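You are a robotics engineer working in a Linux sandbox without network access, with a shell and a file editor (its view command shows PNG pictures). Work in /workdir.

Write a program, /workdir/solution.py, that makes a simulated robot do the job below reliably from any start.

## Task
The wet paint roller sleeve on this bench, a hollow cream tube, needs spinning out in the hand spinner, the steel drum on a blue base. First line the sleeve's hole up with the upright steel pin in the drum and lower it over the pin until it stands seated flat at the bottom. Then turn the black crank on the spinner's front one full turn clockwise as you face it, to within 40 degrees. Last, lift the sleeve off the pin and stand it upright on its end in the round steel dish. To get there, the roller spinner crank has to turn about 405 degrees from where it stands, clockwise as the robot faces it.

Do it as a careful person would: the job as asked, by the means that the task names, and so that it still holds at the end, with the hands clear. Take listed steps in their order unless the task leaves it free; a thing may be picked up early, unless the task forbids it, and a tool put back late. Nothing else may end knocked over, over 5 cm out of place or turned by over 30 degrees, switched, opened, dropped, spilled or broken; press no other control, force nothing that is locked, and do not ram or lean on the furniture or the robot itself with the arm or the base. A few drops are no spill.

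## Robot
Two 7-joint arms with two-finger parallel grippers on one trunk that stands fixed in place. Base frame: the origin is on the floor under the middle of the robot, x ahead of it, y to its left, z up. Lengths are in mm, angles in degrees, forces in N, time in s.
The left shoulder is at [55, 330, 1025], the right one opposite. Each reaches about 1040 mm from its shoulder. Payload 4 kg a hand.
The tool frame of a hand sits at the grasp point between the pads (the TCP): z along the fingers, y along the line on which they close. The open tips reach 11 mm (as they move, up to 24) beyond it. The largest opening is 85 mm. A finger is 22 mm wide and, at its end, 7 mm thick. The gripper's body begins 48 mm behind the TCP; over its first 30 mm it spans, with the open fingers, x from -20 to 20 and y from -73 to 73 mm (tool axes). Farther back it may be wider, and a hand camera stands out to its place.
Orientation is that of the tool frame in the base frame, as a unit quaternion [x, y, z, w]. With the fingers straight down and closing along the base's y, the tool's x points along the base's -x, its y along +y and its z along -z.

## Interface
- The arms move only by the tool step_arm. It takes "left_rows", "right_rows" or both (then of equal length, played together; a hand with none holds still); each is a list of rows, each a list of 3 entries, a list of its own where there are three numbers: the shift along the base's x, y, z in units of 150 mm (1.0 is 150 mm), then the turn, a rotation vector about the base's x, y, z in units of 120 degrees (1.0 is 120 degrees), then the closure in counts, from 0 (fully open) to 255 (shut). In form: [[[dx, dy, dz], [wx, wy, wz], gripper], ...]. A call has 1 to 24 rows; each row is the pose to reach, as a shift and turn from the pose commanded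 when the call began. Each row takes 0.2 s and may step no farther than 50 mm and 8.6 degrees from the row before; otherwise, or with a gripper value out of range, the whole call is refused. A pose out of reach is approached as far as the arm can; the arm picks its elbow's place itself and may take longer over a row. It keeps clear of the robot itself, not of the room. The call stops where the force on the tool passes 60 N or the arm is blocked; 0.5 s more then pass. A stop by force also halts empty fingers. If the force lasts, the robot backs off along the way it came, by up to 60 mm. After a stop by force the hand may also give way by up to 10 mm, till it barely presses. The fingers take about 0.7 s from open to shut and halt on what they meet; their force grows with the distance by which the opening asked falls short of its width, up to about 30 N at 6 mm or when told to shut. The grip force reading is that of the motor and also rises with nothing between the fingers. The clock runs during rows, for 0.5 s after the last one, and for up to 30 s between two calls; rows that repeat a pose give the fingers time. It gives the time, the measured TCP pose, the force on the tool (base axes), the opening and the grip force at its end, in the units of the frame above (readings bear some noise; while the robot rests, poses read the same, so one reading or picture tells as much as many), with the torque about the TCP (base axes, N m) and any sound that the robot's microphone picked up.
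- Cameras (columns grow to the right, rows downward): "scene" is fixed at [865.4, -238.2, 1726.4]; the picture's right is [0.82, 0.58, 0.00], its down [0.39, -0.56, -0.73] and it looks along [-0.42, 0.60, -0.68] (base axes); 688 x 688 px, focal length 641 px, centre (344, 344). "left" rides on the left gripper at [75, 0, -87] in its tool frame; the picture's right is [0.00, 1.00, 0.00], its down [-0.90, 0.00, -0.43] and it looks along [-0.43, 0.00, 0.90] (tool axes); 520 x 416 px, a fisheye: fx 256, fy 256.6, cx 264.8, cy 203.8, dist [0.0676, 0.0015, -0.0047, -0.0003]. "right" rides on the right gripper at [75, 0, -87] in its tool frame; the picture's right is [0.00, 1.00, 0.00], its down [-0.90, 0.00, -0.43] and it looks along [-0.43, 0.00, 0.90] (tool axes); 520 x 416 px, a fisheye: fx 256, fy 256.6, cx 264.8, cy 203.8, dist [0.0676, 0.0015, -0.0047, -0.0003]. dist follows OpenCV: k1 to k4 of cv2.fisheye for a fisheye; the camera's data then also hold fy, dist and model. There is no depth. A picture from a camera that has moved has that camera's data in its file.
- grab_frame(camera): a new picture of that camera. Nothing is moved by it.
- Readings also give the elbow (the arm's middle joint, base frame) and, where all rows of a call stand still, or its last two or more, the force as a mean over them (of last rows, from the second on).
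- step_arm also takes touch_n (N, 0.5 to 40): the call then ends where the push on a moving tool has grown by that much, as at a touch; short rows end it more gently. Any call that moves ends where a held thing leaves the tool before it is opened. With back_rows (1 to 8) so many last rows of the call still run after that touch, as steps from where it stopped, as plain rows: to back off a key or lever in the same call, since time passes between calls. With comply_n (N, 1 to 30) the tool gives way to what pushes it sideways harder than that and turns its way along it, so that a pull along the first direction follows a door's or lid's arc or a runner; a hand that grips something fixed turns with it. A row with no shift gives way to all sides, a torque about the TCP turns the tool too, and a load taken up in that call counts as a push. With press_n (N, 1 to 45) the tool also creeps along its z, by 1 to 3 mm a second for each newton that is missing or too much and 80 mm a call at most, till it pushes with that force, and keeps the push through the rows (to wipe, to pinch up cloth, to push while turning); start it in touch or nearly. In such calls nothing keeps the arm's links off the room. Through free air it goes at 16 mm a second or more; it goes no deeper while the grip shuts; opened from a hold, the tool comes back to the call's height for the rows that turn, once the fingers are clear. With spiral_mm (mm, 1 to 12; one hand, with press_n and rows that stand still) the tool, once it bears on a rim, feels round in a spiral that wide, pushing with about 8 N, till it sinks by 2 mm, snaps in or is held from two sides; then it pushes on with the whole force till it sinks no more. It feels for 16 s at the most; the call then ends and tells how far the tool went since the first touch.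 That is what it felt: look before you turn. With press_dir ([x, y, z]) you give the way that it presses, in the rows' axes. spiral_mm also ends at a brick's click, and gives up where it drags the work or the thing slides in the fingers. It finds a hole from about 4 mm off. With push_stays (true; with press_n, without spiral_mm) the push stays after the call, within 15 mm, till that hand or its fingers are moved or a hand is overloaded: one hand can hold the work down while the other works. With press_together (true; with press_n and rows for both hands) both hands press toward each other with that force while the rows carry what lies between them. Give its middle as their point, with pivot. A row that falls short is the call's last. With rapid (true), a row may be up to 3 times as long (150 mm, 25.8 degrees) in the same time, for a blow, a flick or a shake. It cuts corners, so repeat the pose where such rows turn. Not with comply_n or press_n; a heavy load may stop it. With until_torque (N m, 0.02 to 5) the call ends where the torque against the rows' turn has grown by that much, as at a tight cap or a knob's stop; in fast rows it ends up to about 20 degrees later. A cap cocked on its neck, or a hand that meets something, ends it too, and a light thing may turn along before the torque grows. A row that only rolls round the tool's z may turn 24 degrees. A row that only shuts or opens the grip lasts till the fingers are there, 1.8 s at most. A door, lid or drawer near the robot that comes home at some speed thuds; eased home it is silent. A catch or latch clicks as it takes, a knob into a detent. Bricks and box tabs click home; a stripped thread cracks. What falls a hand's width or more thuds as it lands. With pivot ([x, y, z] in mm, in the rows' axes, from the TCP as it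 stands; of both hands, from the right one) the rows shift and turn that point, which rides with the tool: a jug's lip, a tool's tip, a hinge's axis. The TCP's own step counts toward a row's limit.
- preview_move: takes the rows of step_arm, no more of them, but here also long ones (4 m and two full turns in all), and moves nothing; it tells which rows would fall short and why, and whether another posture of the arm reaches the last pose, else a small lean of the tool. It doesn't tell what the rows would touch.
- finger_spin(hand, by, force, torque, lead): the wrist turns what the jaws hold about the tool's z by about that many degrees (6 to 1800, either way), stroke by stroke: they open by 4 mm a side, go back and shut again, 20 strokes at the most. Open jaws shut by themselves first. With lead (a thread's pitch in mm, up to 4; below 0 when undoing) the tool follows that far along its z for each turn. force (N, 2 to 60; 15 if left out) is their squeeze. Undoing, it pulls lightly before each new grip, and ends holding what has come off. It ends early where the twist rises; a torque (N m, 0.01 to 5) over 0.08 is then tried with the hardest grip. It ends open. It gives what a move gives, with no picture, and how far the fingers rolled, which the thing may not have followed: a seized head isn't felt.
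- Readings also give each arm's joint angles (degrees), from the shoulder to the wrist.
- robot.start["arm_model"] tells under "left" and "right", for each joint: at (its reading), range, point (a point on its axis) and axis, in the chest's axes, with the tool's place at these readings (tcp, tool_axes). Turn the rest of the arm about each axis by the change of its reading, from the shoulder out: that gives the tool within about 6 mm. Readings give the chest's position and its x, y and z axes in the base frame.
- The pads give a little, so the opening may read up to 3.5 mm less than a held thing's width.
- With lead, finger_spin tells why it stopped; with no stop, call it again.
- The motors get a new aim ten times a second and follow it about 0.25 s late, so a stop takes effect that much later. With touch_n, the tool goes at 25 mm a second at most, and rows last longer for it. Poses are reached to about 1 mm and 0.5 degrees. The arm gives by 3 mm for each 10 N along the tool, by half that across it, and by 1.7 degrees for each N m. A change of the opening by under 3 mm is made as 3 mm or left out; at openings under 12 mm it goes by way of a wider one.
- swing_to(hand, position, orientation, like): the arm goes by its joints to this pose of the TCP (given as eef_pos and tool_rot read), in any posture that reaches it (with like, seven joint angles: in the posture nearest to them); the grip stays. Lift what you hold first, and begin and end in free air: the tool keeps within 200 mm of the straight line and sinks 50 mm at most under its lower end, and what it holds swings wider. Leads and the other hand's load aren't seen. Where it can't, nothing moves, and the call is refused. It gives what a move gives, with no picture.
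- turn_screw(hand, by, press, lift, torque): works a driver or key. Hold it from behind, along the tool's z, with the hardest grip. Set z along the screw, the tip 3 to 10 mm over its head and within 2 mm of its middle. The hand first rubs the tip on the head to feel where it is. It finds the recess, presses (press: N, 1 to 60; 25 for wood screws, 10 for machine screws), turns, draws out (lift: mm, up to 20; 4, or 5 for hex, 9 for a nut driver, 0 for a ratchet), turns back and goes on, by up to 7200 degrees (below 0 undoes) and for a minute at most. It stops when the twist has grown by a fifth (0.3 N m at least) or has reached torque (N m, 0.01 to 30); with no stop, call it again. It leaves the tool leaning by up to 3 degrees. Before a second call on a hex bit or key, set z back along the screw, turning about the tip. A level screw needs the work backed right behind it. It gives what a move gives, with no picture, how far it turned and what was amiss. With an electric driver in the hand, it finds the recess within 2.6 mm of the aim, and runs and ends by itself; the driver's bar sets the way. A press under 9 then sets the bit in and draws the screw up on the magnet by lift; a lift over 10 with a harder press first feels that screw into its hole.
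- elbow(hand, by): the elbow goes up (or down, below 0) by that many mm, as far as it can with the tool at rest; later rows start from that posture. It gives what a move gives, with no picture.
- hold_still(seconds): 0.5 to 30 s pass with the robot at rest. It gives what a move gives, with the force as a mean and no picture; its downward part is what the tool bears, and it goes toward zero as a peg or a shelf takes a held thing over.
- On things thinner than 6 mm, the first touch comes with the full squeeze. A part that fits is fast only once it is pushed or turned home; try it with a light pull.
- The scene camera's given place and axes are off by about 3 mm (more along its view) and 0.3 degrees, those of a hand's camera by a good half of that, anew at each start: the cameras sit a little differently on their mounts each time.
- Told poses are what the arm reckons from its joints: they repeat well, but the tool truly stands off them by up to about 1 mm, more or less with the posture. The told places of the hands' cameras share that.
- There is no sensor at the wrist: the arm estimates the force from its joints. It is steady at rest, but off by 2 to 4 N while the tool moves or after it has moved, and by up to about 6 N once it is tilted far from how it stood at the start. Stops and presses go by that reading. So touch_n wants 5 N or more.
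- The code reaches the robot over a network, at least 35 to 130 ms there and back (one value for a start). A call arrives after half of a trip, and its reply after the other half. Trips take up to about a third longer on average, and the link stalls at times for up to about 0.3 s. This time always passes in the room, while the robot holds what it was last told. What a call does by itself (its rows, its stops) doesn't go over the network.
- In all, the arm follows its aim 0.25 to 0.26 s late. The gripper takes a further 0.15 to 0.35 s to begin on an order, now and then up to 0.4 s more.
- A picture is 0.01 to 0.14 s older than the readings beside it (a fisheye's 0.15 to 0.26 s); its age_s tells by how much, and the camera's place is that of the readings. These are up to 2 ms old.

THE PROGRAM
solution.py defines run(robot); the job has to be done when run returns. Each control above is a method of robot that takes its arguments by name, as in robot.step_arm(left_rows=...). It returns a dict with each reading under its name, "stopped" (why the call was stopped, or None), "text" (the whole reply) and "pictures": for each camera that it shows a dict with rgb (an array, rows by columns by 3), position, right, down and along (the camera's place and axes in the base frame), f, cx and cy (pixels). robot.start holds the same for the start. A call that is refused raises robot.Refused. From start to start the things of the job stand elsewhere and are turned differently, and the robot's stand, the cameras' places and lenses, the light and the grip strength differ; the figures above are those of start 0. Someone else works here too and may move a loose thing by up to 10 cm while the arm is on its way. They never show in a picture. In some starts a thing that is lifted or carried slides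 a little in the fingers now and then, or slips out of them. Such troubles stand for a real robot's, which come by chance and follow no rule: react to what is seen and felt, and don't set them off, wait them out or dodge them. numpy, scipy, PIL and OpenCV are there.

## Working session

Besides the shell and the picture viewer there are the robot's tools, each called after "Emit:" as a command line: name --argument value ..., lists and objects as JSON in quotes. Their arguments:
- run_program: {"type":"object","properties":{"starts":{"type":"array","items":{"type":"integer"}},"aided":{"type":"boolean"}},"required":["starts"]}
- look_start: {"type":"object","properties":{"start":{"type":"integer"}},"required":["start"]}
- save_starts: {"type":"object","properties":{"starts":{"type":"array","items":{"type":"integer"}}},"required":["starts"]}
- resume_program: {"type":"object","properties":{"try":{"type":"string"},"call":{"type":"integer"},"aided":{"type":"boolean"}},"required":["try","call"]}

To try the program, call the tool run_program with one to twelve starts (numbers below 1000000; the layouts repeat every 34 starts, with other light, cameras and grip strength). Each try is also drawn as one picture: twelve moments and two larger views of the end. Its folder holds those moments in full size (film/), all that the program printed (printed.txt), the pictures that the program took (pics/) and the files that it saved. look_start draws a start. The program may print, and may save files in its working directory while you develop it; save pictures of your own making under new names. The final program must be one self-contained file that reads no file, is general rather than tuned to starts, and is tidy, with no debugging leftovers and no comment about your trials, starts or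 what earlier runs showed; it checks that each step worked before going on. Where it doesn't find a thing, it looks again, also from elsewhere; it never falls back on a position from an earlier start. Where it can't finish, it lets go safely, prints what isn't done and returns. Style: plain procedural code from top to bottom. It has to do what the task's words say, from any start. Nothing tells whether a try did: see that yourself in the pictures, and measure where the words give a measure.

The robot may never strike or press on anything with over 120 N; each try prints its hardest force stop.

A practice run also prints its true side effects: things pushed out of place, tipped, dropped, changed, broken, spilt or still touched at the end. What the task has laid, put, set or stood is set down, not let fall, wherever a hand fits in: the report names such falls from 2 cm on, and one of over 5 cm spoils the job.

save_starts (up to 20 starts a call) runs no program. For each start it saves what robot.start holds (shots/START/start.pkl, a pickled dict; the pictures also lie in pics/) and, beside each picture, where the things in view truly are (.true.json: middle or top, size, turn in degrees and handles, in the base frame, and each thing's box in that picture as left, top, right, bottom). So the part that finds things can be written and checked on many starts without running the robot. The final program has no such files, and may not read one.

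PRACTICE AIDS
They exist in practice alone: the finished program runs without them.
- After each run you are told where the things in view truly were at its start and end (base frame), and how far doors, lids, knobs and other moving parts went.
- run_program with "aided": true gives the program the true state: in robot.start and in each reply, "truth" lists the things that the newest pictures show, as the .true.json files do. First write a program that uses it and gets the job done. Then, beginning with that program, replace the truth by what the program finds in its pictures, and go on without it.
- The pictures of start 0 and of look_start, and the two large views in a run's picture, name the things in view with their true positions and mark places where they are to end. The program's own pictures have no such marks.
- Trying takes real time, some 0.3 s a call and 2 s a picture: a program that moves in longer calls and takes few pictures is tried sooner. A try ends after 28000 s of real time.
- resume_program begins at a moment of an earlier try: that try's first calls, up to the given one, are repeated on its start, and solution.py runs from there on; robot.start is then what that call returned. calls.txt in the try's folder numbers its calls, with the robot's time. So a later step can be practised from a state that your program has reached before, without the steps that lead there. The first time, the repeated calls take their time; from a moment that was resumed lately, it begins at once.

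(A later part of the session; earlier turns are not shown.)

View /workdir/runs/033_start129/film.png

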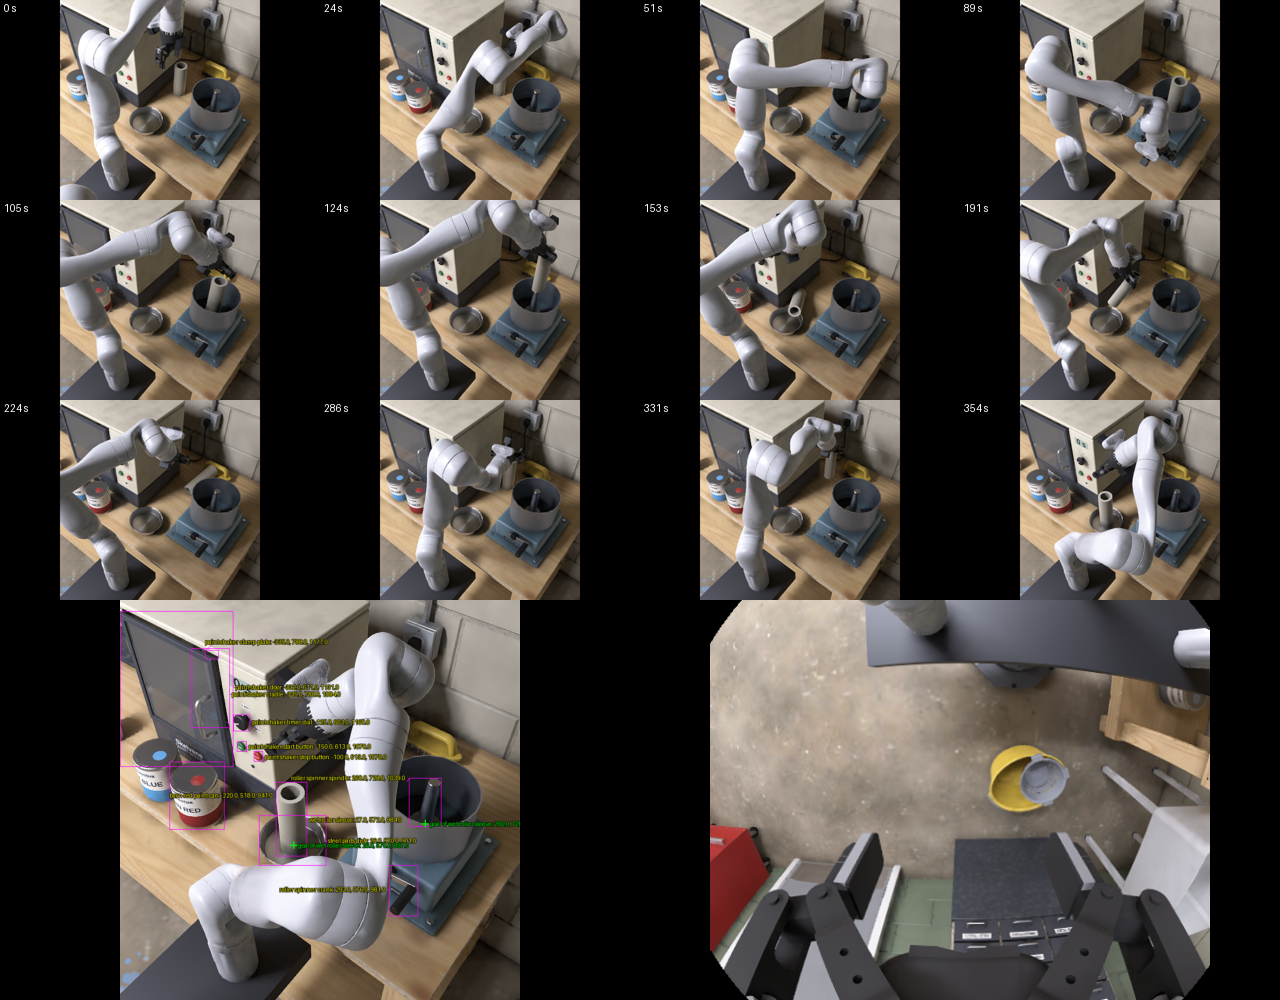

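```bash
cd /workdir && cmp solution.py dev/final_v1.py && wc -l solution.py && ls runs/033_start129 && cat runs/033_start129/printed.txt | head -50 && cat runs/033_start129/calls.txt | cut -c1-160 | head -300
```

```text
1443 solution.py
calls.txt
film
film.png
pics
printed.txt
solution.py
Done.
1 3.6 s step_arm
2 5.0 s step_arm
3 9.8 s swing_to
4 10.6 s step_arm
5 11.6 s hold_still
6 11.9 s grab_frame
7 14.7 s step_arm
8 15.8 s hold_still
9 15.8 s grab_frame
10 17.0 s hold_still
11 17.1 s grab_frame
12 23.6 s swing_to
13 24.6 s hold_still
14 24.6 s grab_frame
15 25.7 s step_arm
16 28.6 s step_arm
17 29.7 s hold_still
18 29.7 s grab_frame
19 30.6 s step_arm
20 32.8 s step_arm
21 33.9 s hold_still
22 34.9 s hold_still
23 36.0 s hold_still
24 37.3 s step_arm
25 38.4 s hold_still
26 38.4 s grab_frame
27 42.7 s step_arm
28 43.7 s hold_still
29 43.8 s grab_frame
30 50.7 s step_arm
31 52.5 s step_arm
32 54.0 s step_arm
33 55.1 s hold_still
34 55.1 s grab_frame
35 66.3 s swing_to
36 67.1 s step_arm
37 68.1 s hold_still
38 68.2 s grab_frame
39 68.3 s grab_frame
40 69.8 s step_arm
41 70.8 s hold_still
42 70.9 s grab_frame
43 71.0 s grab_frame
44 74.0 s step_arm
45 76.4 s step_arm
46 79.9 s step_arm
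47 83.5 s step_arm
48 87.0 s step_arm
49 88.8 s step_arm
50 90.5 s step_arm
51 91.3 s step_arm
52 92.3 s hold_still
53 92.4 s grab_frame
54 92.5 s grab_frame
55 94.1 s step_arm
56 95.2 s hold_still
57 95.2 s grab_frame
58 95.3 s grab_frame
59 96.5 s hold_still
60 96.6 s grab_frame
61 96.7 s grab_frame
62 105.4 s swing_to
63 106.4 s hold_still
64 106.5 s grab_frame
65 107.5 s step_arm
66 110.5 s step_arm
67 111.5 s hold_still
68 111.6 s grab_frame
69 112.5 s step_arm
70 114.5 s step_arm
71 115.6 s hold_still
72 116.6 s hold_still
73 117.7 s hold_still
74 119.8 s step_arm
75 120.8 s hold_still
76 120.9 s grab_frame
77 122.9 s step_arm
78 124.0 s hold_still
79 124.0 s grab_frame
80 128.0 s step_arm
81 129.1 s hold_still
82 129.1 s grab_frame
83 130.6 s step_arm
84 131.7 s hold_still
85 131.7 s grab_frame
86 133.6 s step_arm
87 134.6 s hold_still
88 134.7 s grab_frame
89 134.8 s grab_frame
90 152.3 s hold_still
91 152.4 s grab_frame
92 152.5 s grab_frame
93 170.4 s swing_to
94 171.4 s hold_still
95 171.5 s grab_frame
96 171.6 s grab_frame
97 173.4 s step_arm
98 177.2 s step_arm
99 179.3 s step_arm
100 181.2 s step_arm
101 182.3 s hold_still
102 182.3 s grab_frame
103 191.4 s step_arm
104 196.8 s step_arm
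105 197.8 s hold_still
106 197.9 s grab_frame
107 198.9 s step_arm
108 199.9 s hold_still
109 200.0 s grab_frame
110 201.8 s step_arm
111 202.8 s hold_still
112 202.9 s grab_frame
113 203.0 s grab_frame
114 223.2 s swing_to
115 224.2 s hold_still
116 224.3 s grab_frame
117 224.4 s grab_frame
118 244.7 s hold_still
119 244.8 s grab_frame
120 244.9 s grab_frame
121 255.0 s swing_to
122 256.1 s hold_still
123 256.1 s grab_frame
124 256.2 s grab_frame
125 258.2 s step_arm
126 262.2 s step_arm
127 264.0 s step_arm
128 266.3 s step_arm
129 267.3 s hold_still
130 267.4 s grab_frame
131 273.6 s step_arm
132 274.7 s hold_still
133 274.7 s grab_frame
134 276.0 s step_arm
135 278.1 s step_arm
136 279.6 s step_arm
137 281.6 s step_arm
138 282.6 s hold_still
139 282.7 s grab_frame
140 282.8 s grab_frame
141 285.4 s hold_still
142 285.5 s grab_frame
143 285.6 s grab_frame
144 291.6 s swing_to
145 292.6 s hold_still
146 292.7 s grab_frame
147 293.8 s step_arm
148 296.7 s step_arm
149 297.7 s hold_still
150 297.8 s grab_frame
151 298.6 s step_arm
152 301.0 s step_arm
153 302.0 s hold_still
154 303.1 s hold_still
155 304.1 s hold_still
156 305.4 s step_arm
157 306.4 s hold_still
158 306.5 s grab_frame
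159 308.0 s step_arm
160 309.0 s hold_still
161 309.1 s grab_frame
162 310.7 s step_arm
163 311.7 s hold_still
164 311.8 s grab_frame
165 311.9 s grab_frame
166 314.3 s hold_still
167 314.4 s grab_frame
168 314.5 s grab_frame
169 316.6 s swing_to
170 317.6 s hold_still
171 317.7 s grab_frame
172 318.7 s step_arm
173 321.8 s step_arm
174 322.8 s hold_still
175 322.9 s grab_frame
176 323.8 s step_arm
177 325.8 s step_arm
178 326.8 s hold_still
179 327.9 s hold_still
180 328.9 s hold_still
181 330.2 s step_arm
182 331.3 s hold_still
183 331.3 s grab_frame
184 333.4 s step_arm
185 334.4 s hold_still
186 334.5 s grab_frame
187 338.4 s step_arm
188 339.5 s hold_still
189 339.5 s grab_frame
190 340.8 s hold_still
191 340.8 s grab_frame
192 344.9 s step_arm
193 345.9 s hold_still
194 346.0 s grab_frame
195 347.7 s step_arm
196 349.2 s step_arm
197 350.3 s hold_still
198 350.4 s grab_frame
199 351.5 s hold_still
200 351.6 s grab_frame
201 351.7 s grab_frame
202 353.8 s step_arm
```

```bash
cd /workdir && ls runs/033_start129/pics | grep png | tr '\n' ' ' && python3 - <<'E'
from PIL import Image, ImageDraw
import glob,os
fs=sorted(glob.glob('runs/033_start129/pics/*.png'))
print(len(fs))
sel=fs[22:]
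W=220;H=190;n=7
im=Image.new('RGB',(W*n,H*((len(sel)+n-1)//n)))
d=ImageDraw.Draw(im)
for i,f in enumerate(sel):
    p=Image.open(f).convert('RGB');p.thumbnail((W,H-12))
    im.paste(p,((i%n)*W,(i//n)*H+12));d.text(((i%n)*W,(i//n)*H),os.path.basename(f))
im.save('/tmp/s129_sheet.png');print(im.size)
E
```

```text
000_left.png 000_right.png 000_scene.png 007_left.png 011_left.png 013_scene.png 017_left.png 022_left.png 031_left.png 035_left.png 041_left.png 046_left.png 047_scene.png 050_left.png 051_scene.png 064_left.png 065_scene.png 068_left.png 069_scene.png 071_left.png 072_scene.png 076_left.png 081_left.png 090_left.png 094_scene.png 097_left.png 101_left.png 104_left.png 105_scene.png 108_left.png 109_scene.png 113_left.png 114_scene.png 121_left.png 126_left.png 129_left.png 133_left.png 134_scene.png 138_left.png 139_scene.png 142_left.png 143_scene.png 146_left.png 147_scene.png 153_left.png 157_left.png 163_left.png 164_scene.png 166_left.png 167_scene.png 170_left.png 174_left.png 183_left.png 186_left.png 189_left.png 190_scene.png 192_left.png 193_scene.png 196_left.png 200_left.png 209_left.png 212_scene.png 215_left.png 217_scene.png 220_left.png 224_left.png 226_left.png 227_scene.png 68
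(1540, 1330)
```

View /tmp/s129_sheet.png

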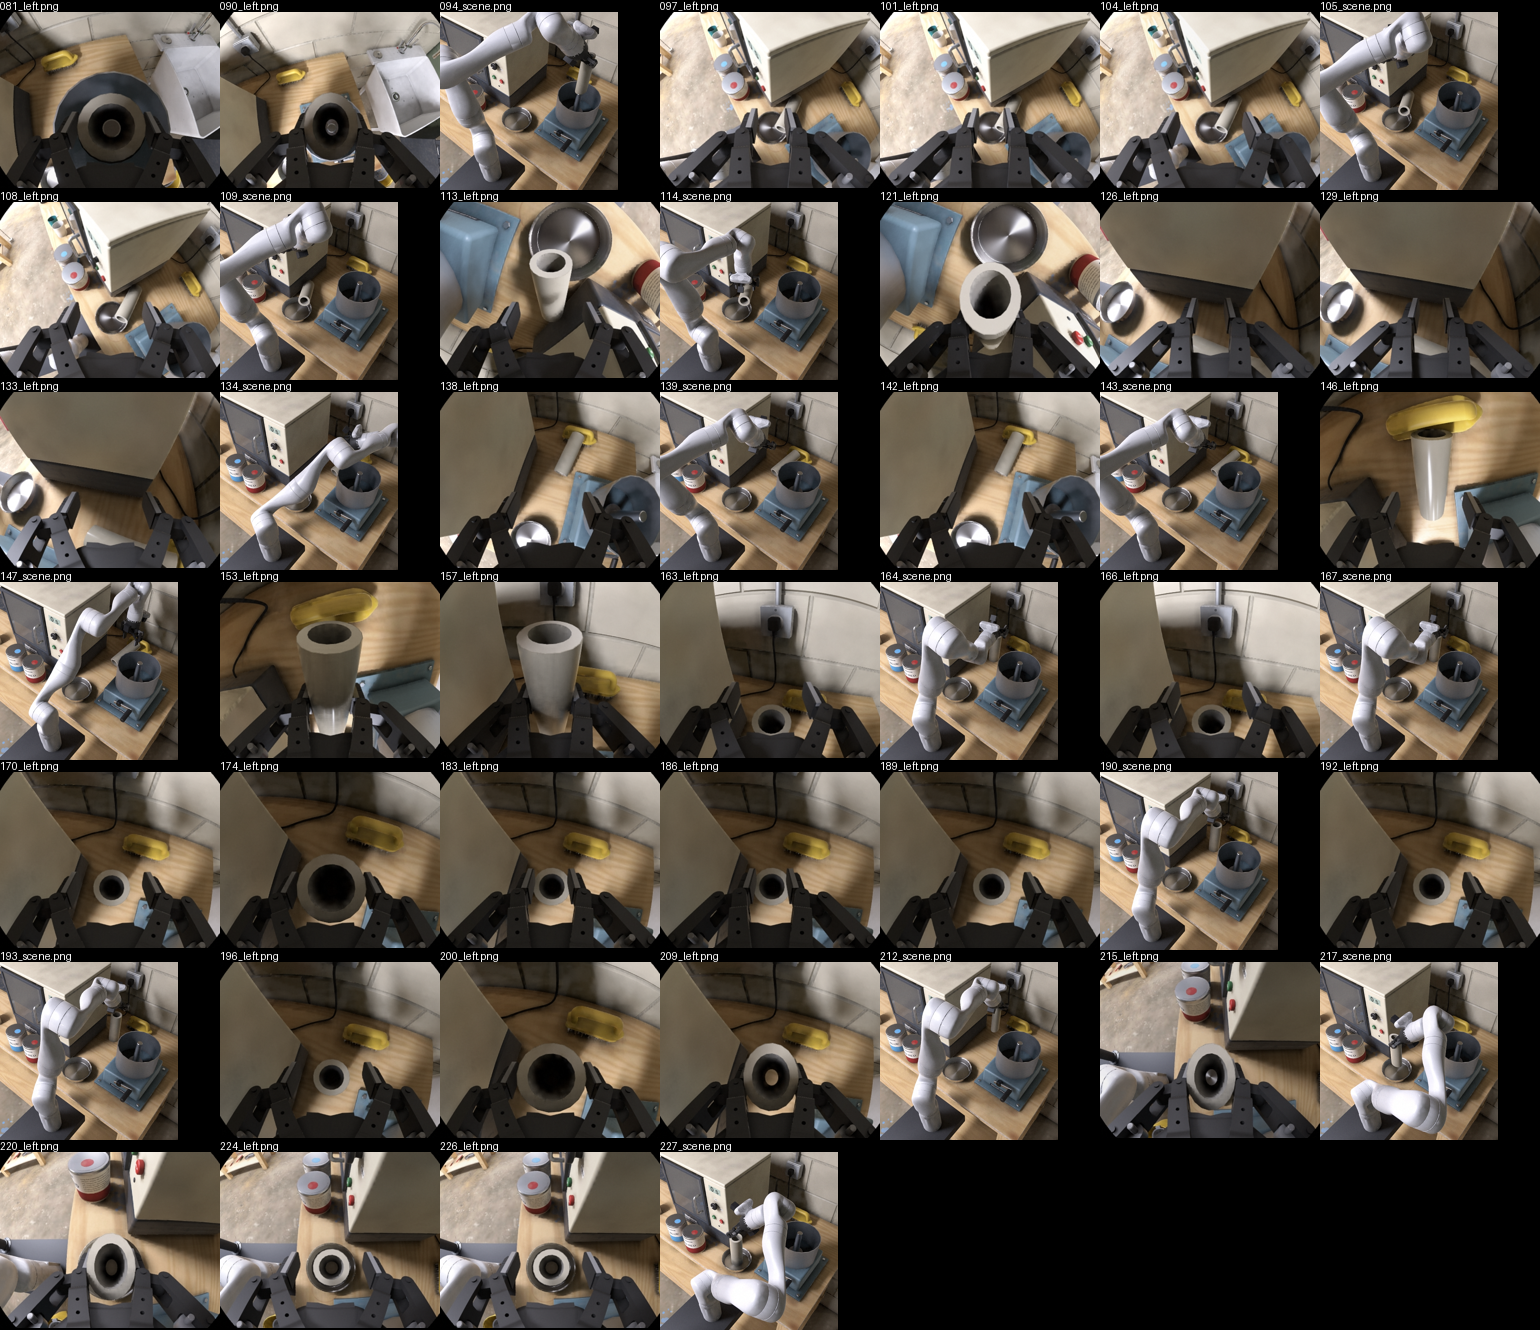

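```bash
cd /workdir && python3 - <<'E'
from PIL import Image, ImageDraw
import glob,os
for s in (118,119,122):
    d0=sorted(glob.glob(f'runs/03[123]_start{s}'))[-1]
    fs=[f for f in sorted(glob.glob(d0+'/pics/*.png'))][5:]
    W=190;H=170;n=8
    im=Image.new('RGB',(W*n,H*((len(fs)+n-1)//n)))
    d=ImageDraw.Draw(im)
    for i,f in enumerate(fs):
        p=Image.open(f).convert('RGB');p.thumbnail((W,H-12))
        im.paste(p,((i%n)*W,(i//n)*H+12));d.text(((i%n)*W,(i//n)*H),os.path.basename(f))
    im.save(f'/tmp/s{s}_sheet.png');print(d0,im.size)
E
for d in runs/03[123]_start*; do echo "$d $(tail -1 $d/calls.txt) | $(tr '\n' ' ' < $d/printed.txt) | $(cmp -s $d/solution.py solution.py && echo same)"; done
grep -nE "dbg|open\(|imwrite|\.save\(|truth|pickle" solution.py
```

```text
runs/032_start118 (1520, 680)
runs/032_start119 (1520, 850)
runs/032_start122 (1520, 850)
runs/031_start102 98 139.5 s step_arm | Done.  | same
runs/031_start103 146 206.8 s step_arm | Done.  | same
runs/031_start104 100 155.4 s step_arm | Done.  | same
runs/031_start105 98 147.6 s step_arm | Done.  | same
runs/031_start106 94 142.8 s step_arm | Done.  | same
runs/031_start107 101 170.3 s step_arm | Done.  | same
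runs/031_start108 118 174.4 s step_arm | Done.  | same
runs/031_start109 103 155.3 s step_arm | Done.  | same
runs/031_start110 100 151.1 s step_arm | Done.  | same
runs/031_start111 98 147.6 s step_arm | Done.  | same
runs/031_start112 99 166.4 s step_arm | Done.  | same
runs/031_start113 100 149.5 s step_arm | Done.  | same
runs/032_start114 100 146.2 s step_arm | Done.  | same
runs/032_start115 100 146.2 s step_arm | Done.  | same
runs/032_start116 100 158.5 s step_arm | Done.  | same
runs/032_start117 100 154.5 s step_arm | Done.  | same
runs/032_start118 110 155.6 s step_arm | Done.  | same
runs/032_start119 134 197.4 s step_arm | Done.  | same
runs/032_start120 96 142.9 s step_arm | Done.  | same
runs/032_start121 104 154.2 s step_arm | Done.  | same
runs/032_start122 124 173.7 s step_arm | Done.  | same
runs/032_start123 111 172.0 s step_arm | Done.  | same
runs/032_start124 100 147.4 s step_arm | Done.  | same
runs/033_start125 100 160.6 s step_arm | Done.  | same
runs/033_start126 112 164.7 s step_arm | Done.  | same
runs/033_start127 100 152.2 s step_arm | Done.  | same
runs/033_start128 106 153.2 s step_arm | Done.  | same
runs/033_start129 202 353.8 s step_arm | Done.  | same
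runs/033_start130 98 145.8 s step_arm | Done.  | same
runs/033_start131 102 159.2 s step_arm | Done.  | same
runs/033_start132 98 151.4 s step_arm | Done.  | same
runs/033_start133 100 154.0 s step_arm | Done.  | same
runs/033_start134 101 152.7 s step_arm | Done.  | same
runs/033_start135 100 154.0 s step_arm | Done.  | same
```

View /tmp/s118_sheet.png

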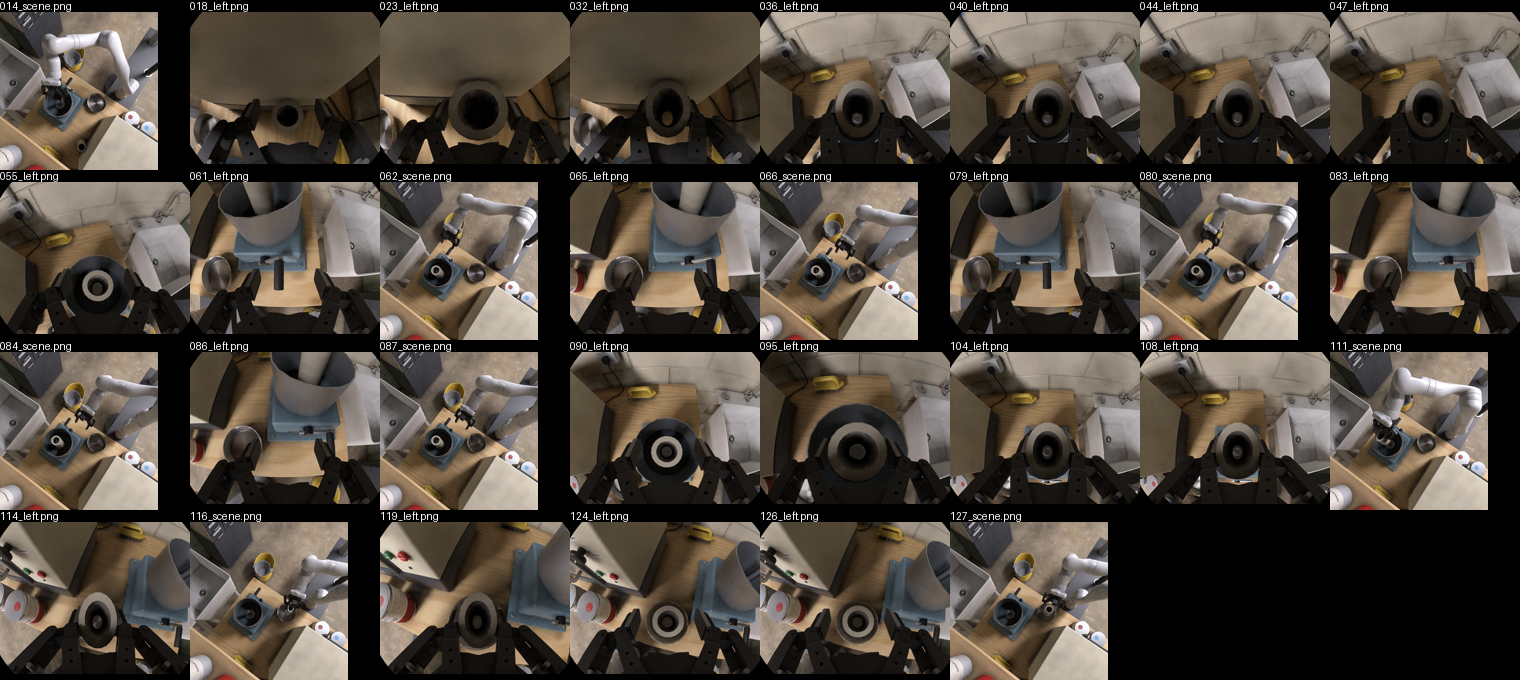

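View /tmp/s119_sheet.png

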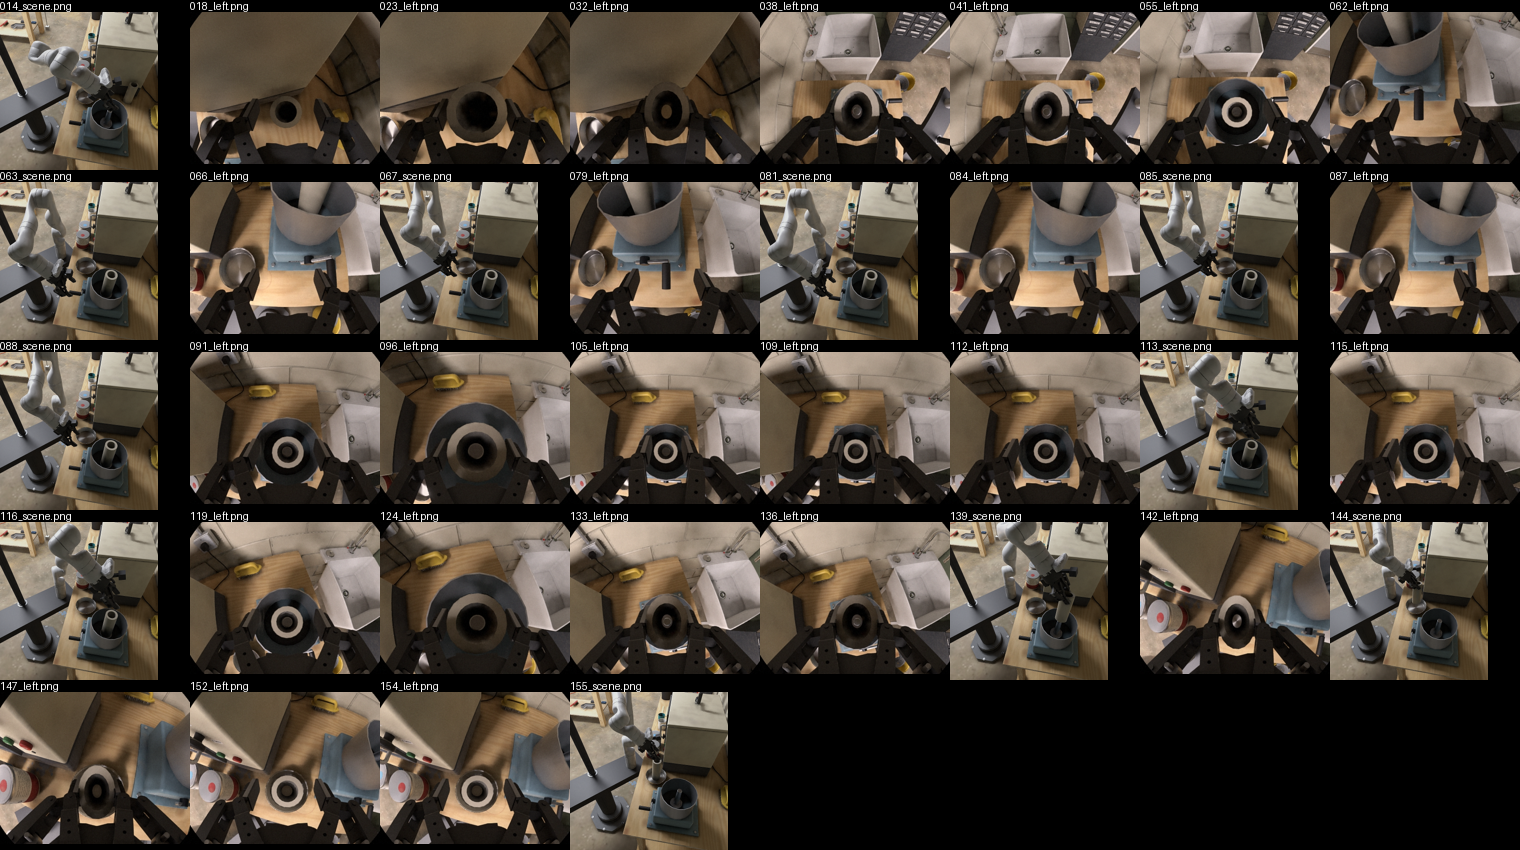

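View /tmp/s122_sheet.png

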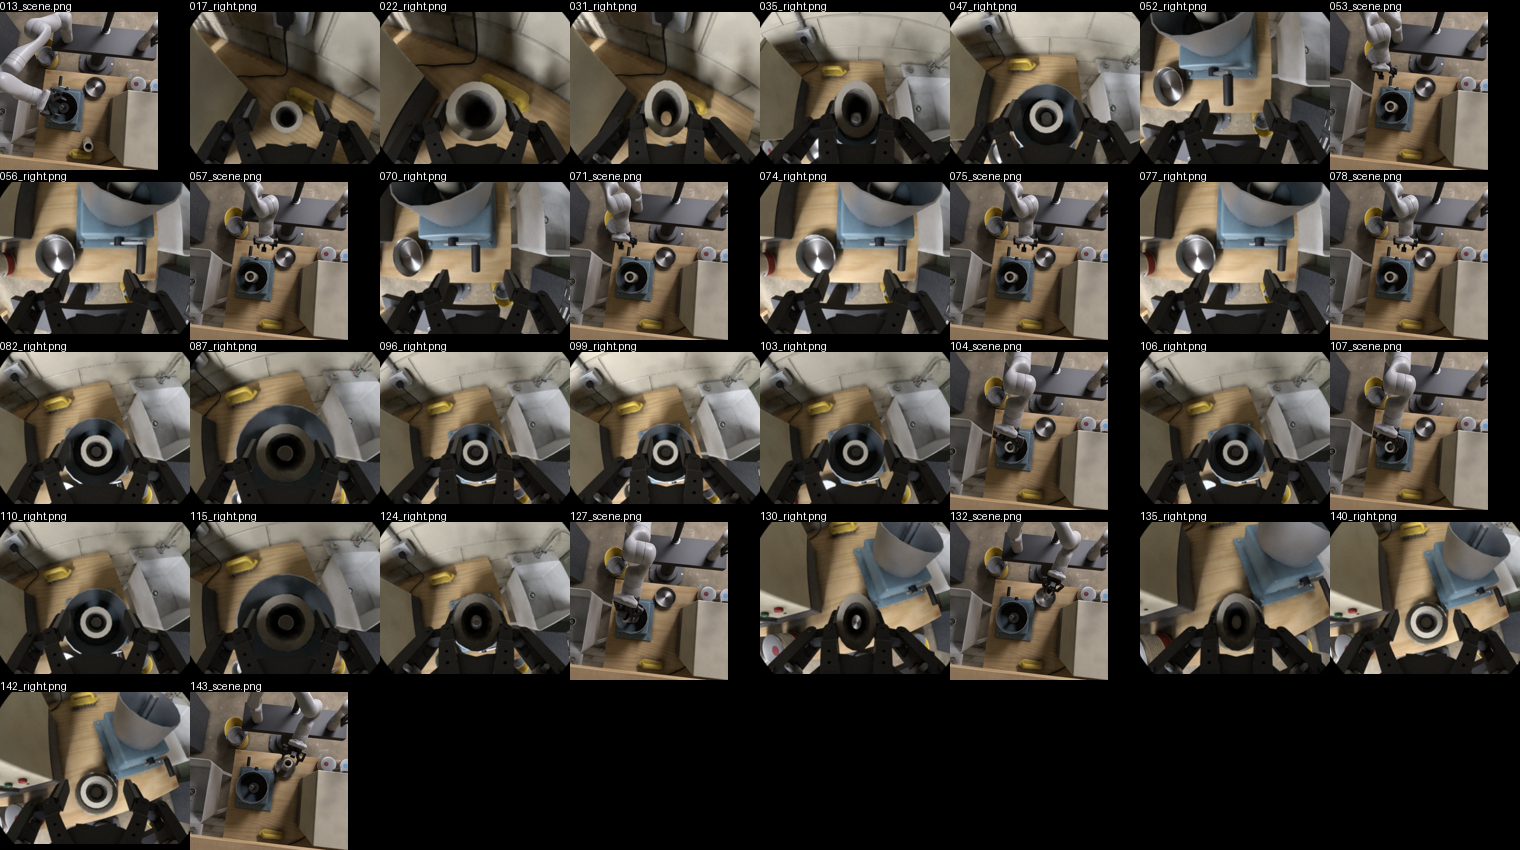

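```bash
cd /workdir && python3 - <<'E'
from PIL import Image, ImageDraw
import glob,os
ims=[]
for s in (123,126):
    d0=sorted(glob.glob(f'runs/03[123]_start{s}'))[-1]
    fs=[f for f in sorted(glob.glob(d0+'/pics/*.png'))][3:]
    W=170;H=150;n=9
    im=Image.new('RGB',(W*n,H*((len(fs)+n-1)//n)))
    d=ImageDraw.Draw(im)
    for i,f in enumerate(fs):
        p=Image.open(f).convert('RGB');p.thumbnail((W,H-12))
        im.paste(p,((i%n)*W,(i//n)*H+12));d.text(((i%n)*W,(i//n)*H),f'{s} '+os.path.basename(f))
    ims.append(im)
o=Image.new('RGB',(ims[0].width,sum(i.height for i in ims)))
y=0
for i in ims:o.paste(i,(0,y));y+=i.height
o.save('/tmp/s123_126.png')
E
awk '{printf "%s:%s ",$2,substr($4,1,5)}' runs/032_start123/calls.txt; echo; echo; awk '{printf "%s:%s ",$2,substr($4,1,5)}' runs/033_start126/calls.txt
```

```text
4.1:step_ 5.7:step_ 16.6:swing 17.4:step_ 18.5:hold_ 18.6:grab_ 21.9:step_ 23.0:hold_ 23.1:grab_ 24.3:hold_ 24.4:grab_ 33.2:swing 35.9:swing 37.0:hold_ 37.1:grab_ 38.2:step_ 41.2:step_ 42.3:hold_ 42.4:grab_ 43.5:step_ 45.6:step_ 46.7:hold_ 47.8:hold_ 48.9:hold_ 50.6:step_ 51.8:hold_ 52.0:grab_ 56.4:step_ 57.5:hold_ 57.6:grab_ 58.8:step_ 59.9:hold_ 60.0:grab_ 61.0:step_ 62.1:hold_ 62.2:grab_ 63.2:step_ 64.3:hold_ 64.4:grab_ 70.7:step_ 72.6:step_ 74.2:step_ 75.6:step_ 76.7:hold_ 76.8:grab_ 81.3:swing 86.3:swing 87.2:step_ 88.3:hold_ 88.4:grab_ 88.6:grab_ 90.1:step_ 91.2:hold_ 91.3:grab_ 91.5:grab_ 94.6:step_ 96.4:step_ 100.5:step_ 105.5:step_ 109.1:step_ 111.7:step_ 113.5:step_ 114.3:step_ 115.4:hold_ 115.5:grab_ 115.7:grab_ 117.3:step_ 118.4:hold_ 118.5:grab_ 118.6:grab_ 119.9:hold_ 120.0:grab_ 120.2:grab_ 123.8:swing 127.2:swing 128.3:hold_ 128.4:grab_ 129.7:step_ 132.7:step_ 133.8:hold_ 133.9:grab_ 134.9:step_ 137.1:step_ 138.2:hold_ 139.3:hold_ 140.4:hold_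 143.1:step_ 144.2:hold_ 144.3:grab_ 145.3:step_ 146.5:hold_ 146.6:grab_ 148.6:step_ 149.7:hold_ 149.8:grab_ 156.0:step_ 157.1:hold_ 157.2:grab_ 158.5:hold_ 158.6:grab_ 162.8:step_ 163.9:hold_ 164.0:grab_ 165.7:step_ 167.2:step_ 168.3:hold_ 168.4:grab_ 169.6:hold_ 169.7:grab_ 169.9:grab_ 172.0:step_ 

3.7:step_ 5.1:step_ 16.6:swing 17.4:step_ 18.5:hold_ 18.6:grab_ 21.4:step_ 22.5:hold_ 22.6:grab_ 23.8:hold_ 23.9:grab_ 29.5:swing 30.6:hold_ 30.7:grab_ 31.8:step_ 34.7:step_ 35.8:hold_ 35.9:grab_ 36.9:step_ 38.9:step_ 40.0:hold_ 41.1:hold_ 42.2:hold_ 43.5:step_ 44.6:hold_ 44.7:grab_ 49.5:step_ 50.6:hold_ 50.7:grab_ 51.9:step_ 52.9:hold_ 53.0:grab_ 59.6:step_ 61.4:step_ 62.8:step_ 64.3:step_ 65.4:hold_ 65.5:grab_ 71.4:swing 72.2:step_ 73.3:hold_ 73.4:grab_ 73.6:grab_ 74.9:step_ 76.0:hold_ 76.1:grab_ 76.3:grab_ 79.4:step_ 81.2:step_ 84.7:step_ 88.3:step_ 90.6:step_ 92.2:step_ 93.6:step_ 94.7:step_ 95.7:hold_ 95.8:grab_ 96.0:grab_ 97.3:step_ 98.4:hold_ 98.4:grab_ 98.6:grab_ 101.0:step_ 102.8:step_ 106.3:step_ 108.1:step_ 109.9:step_ 110.7:step_ 111.8:hold_ 111.9:grab_ 112.0:grab_ 113.6:step_ 114.7:hold_ 114.8:grab_ 114.9:grab_ 116.2:hold_ 116.3:grab_ 116.4:grab_ 122.7:swing 123.8:hold_ 123.9:grab_ 125.7:step_ 128.7:step_ 129.8:hold_ 129.9:grab_ 130.9:step_ 133.0:step_ 134.1:hold_ 135.2:hold_ 136.2:hold_ 138.9:step_ 140.0:hold_ 140.1:grab_ 142.5:step_ 143.6:hold_ 143.7:grab_ 149.0:step_ 150.1:hold_ 150.2:grab_ 151.4:hold_ 151.5:grab_ 155.7:step_ 156.8:hold_ 156.9:grab_ 158.6:step_ 160.0:step_ 161.1:hold_ 161.2:grab_ 162.4:hold_ 162.5:grab_ 162.7:grab_ 164.7:step_ 
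```

View /tmp/s123_126.png

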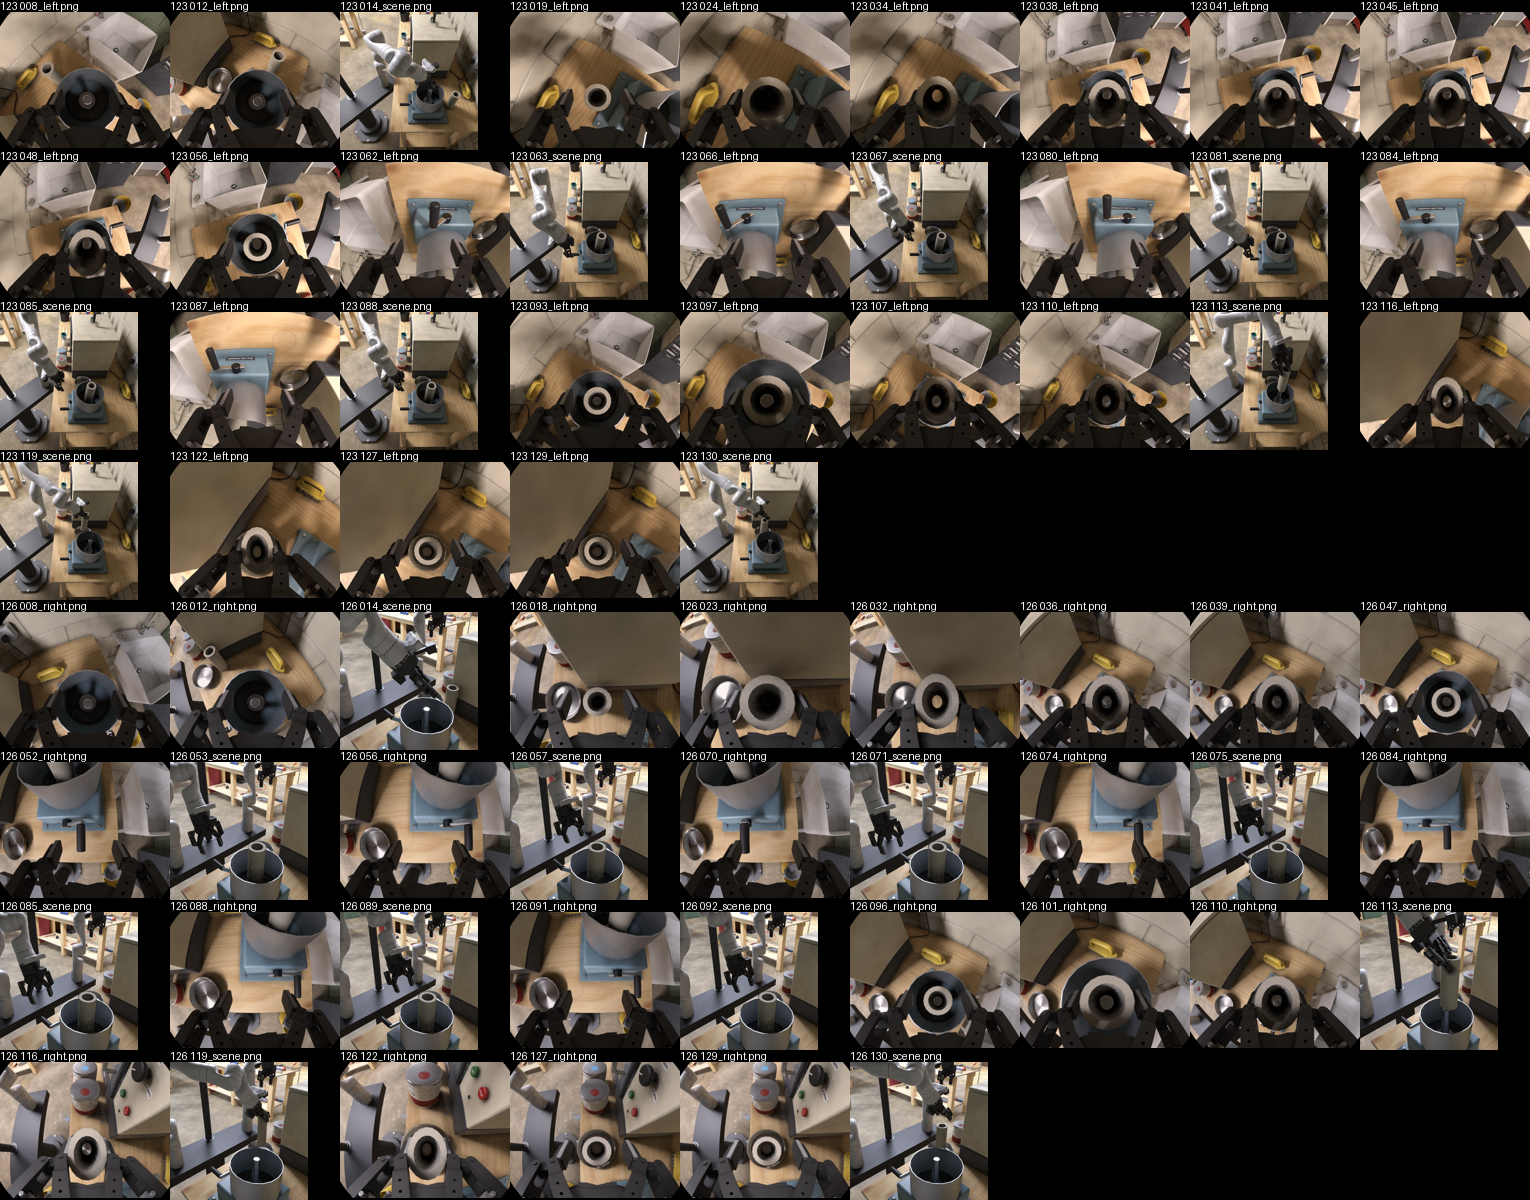

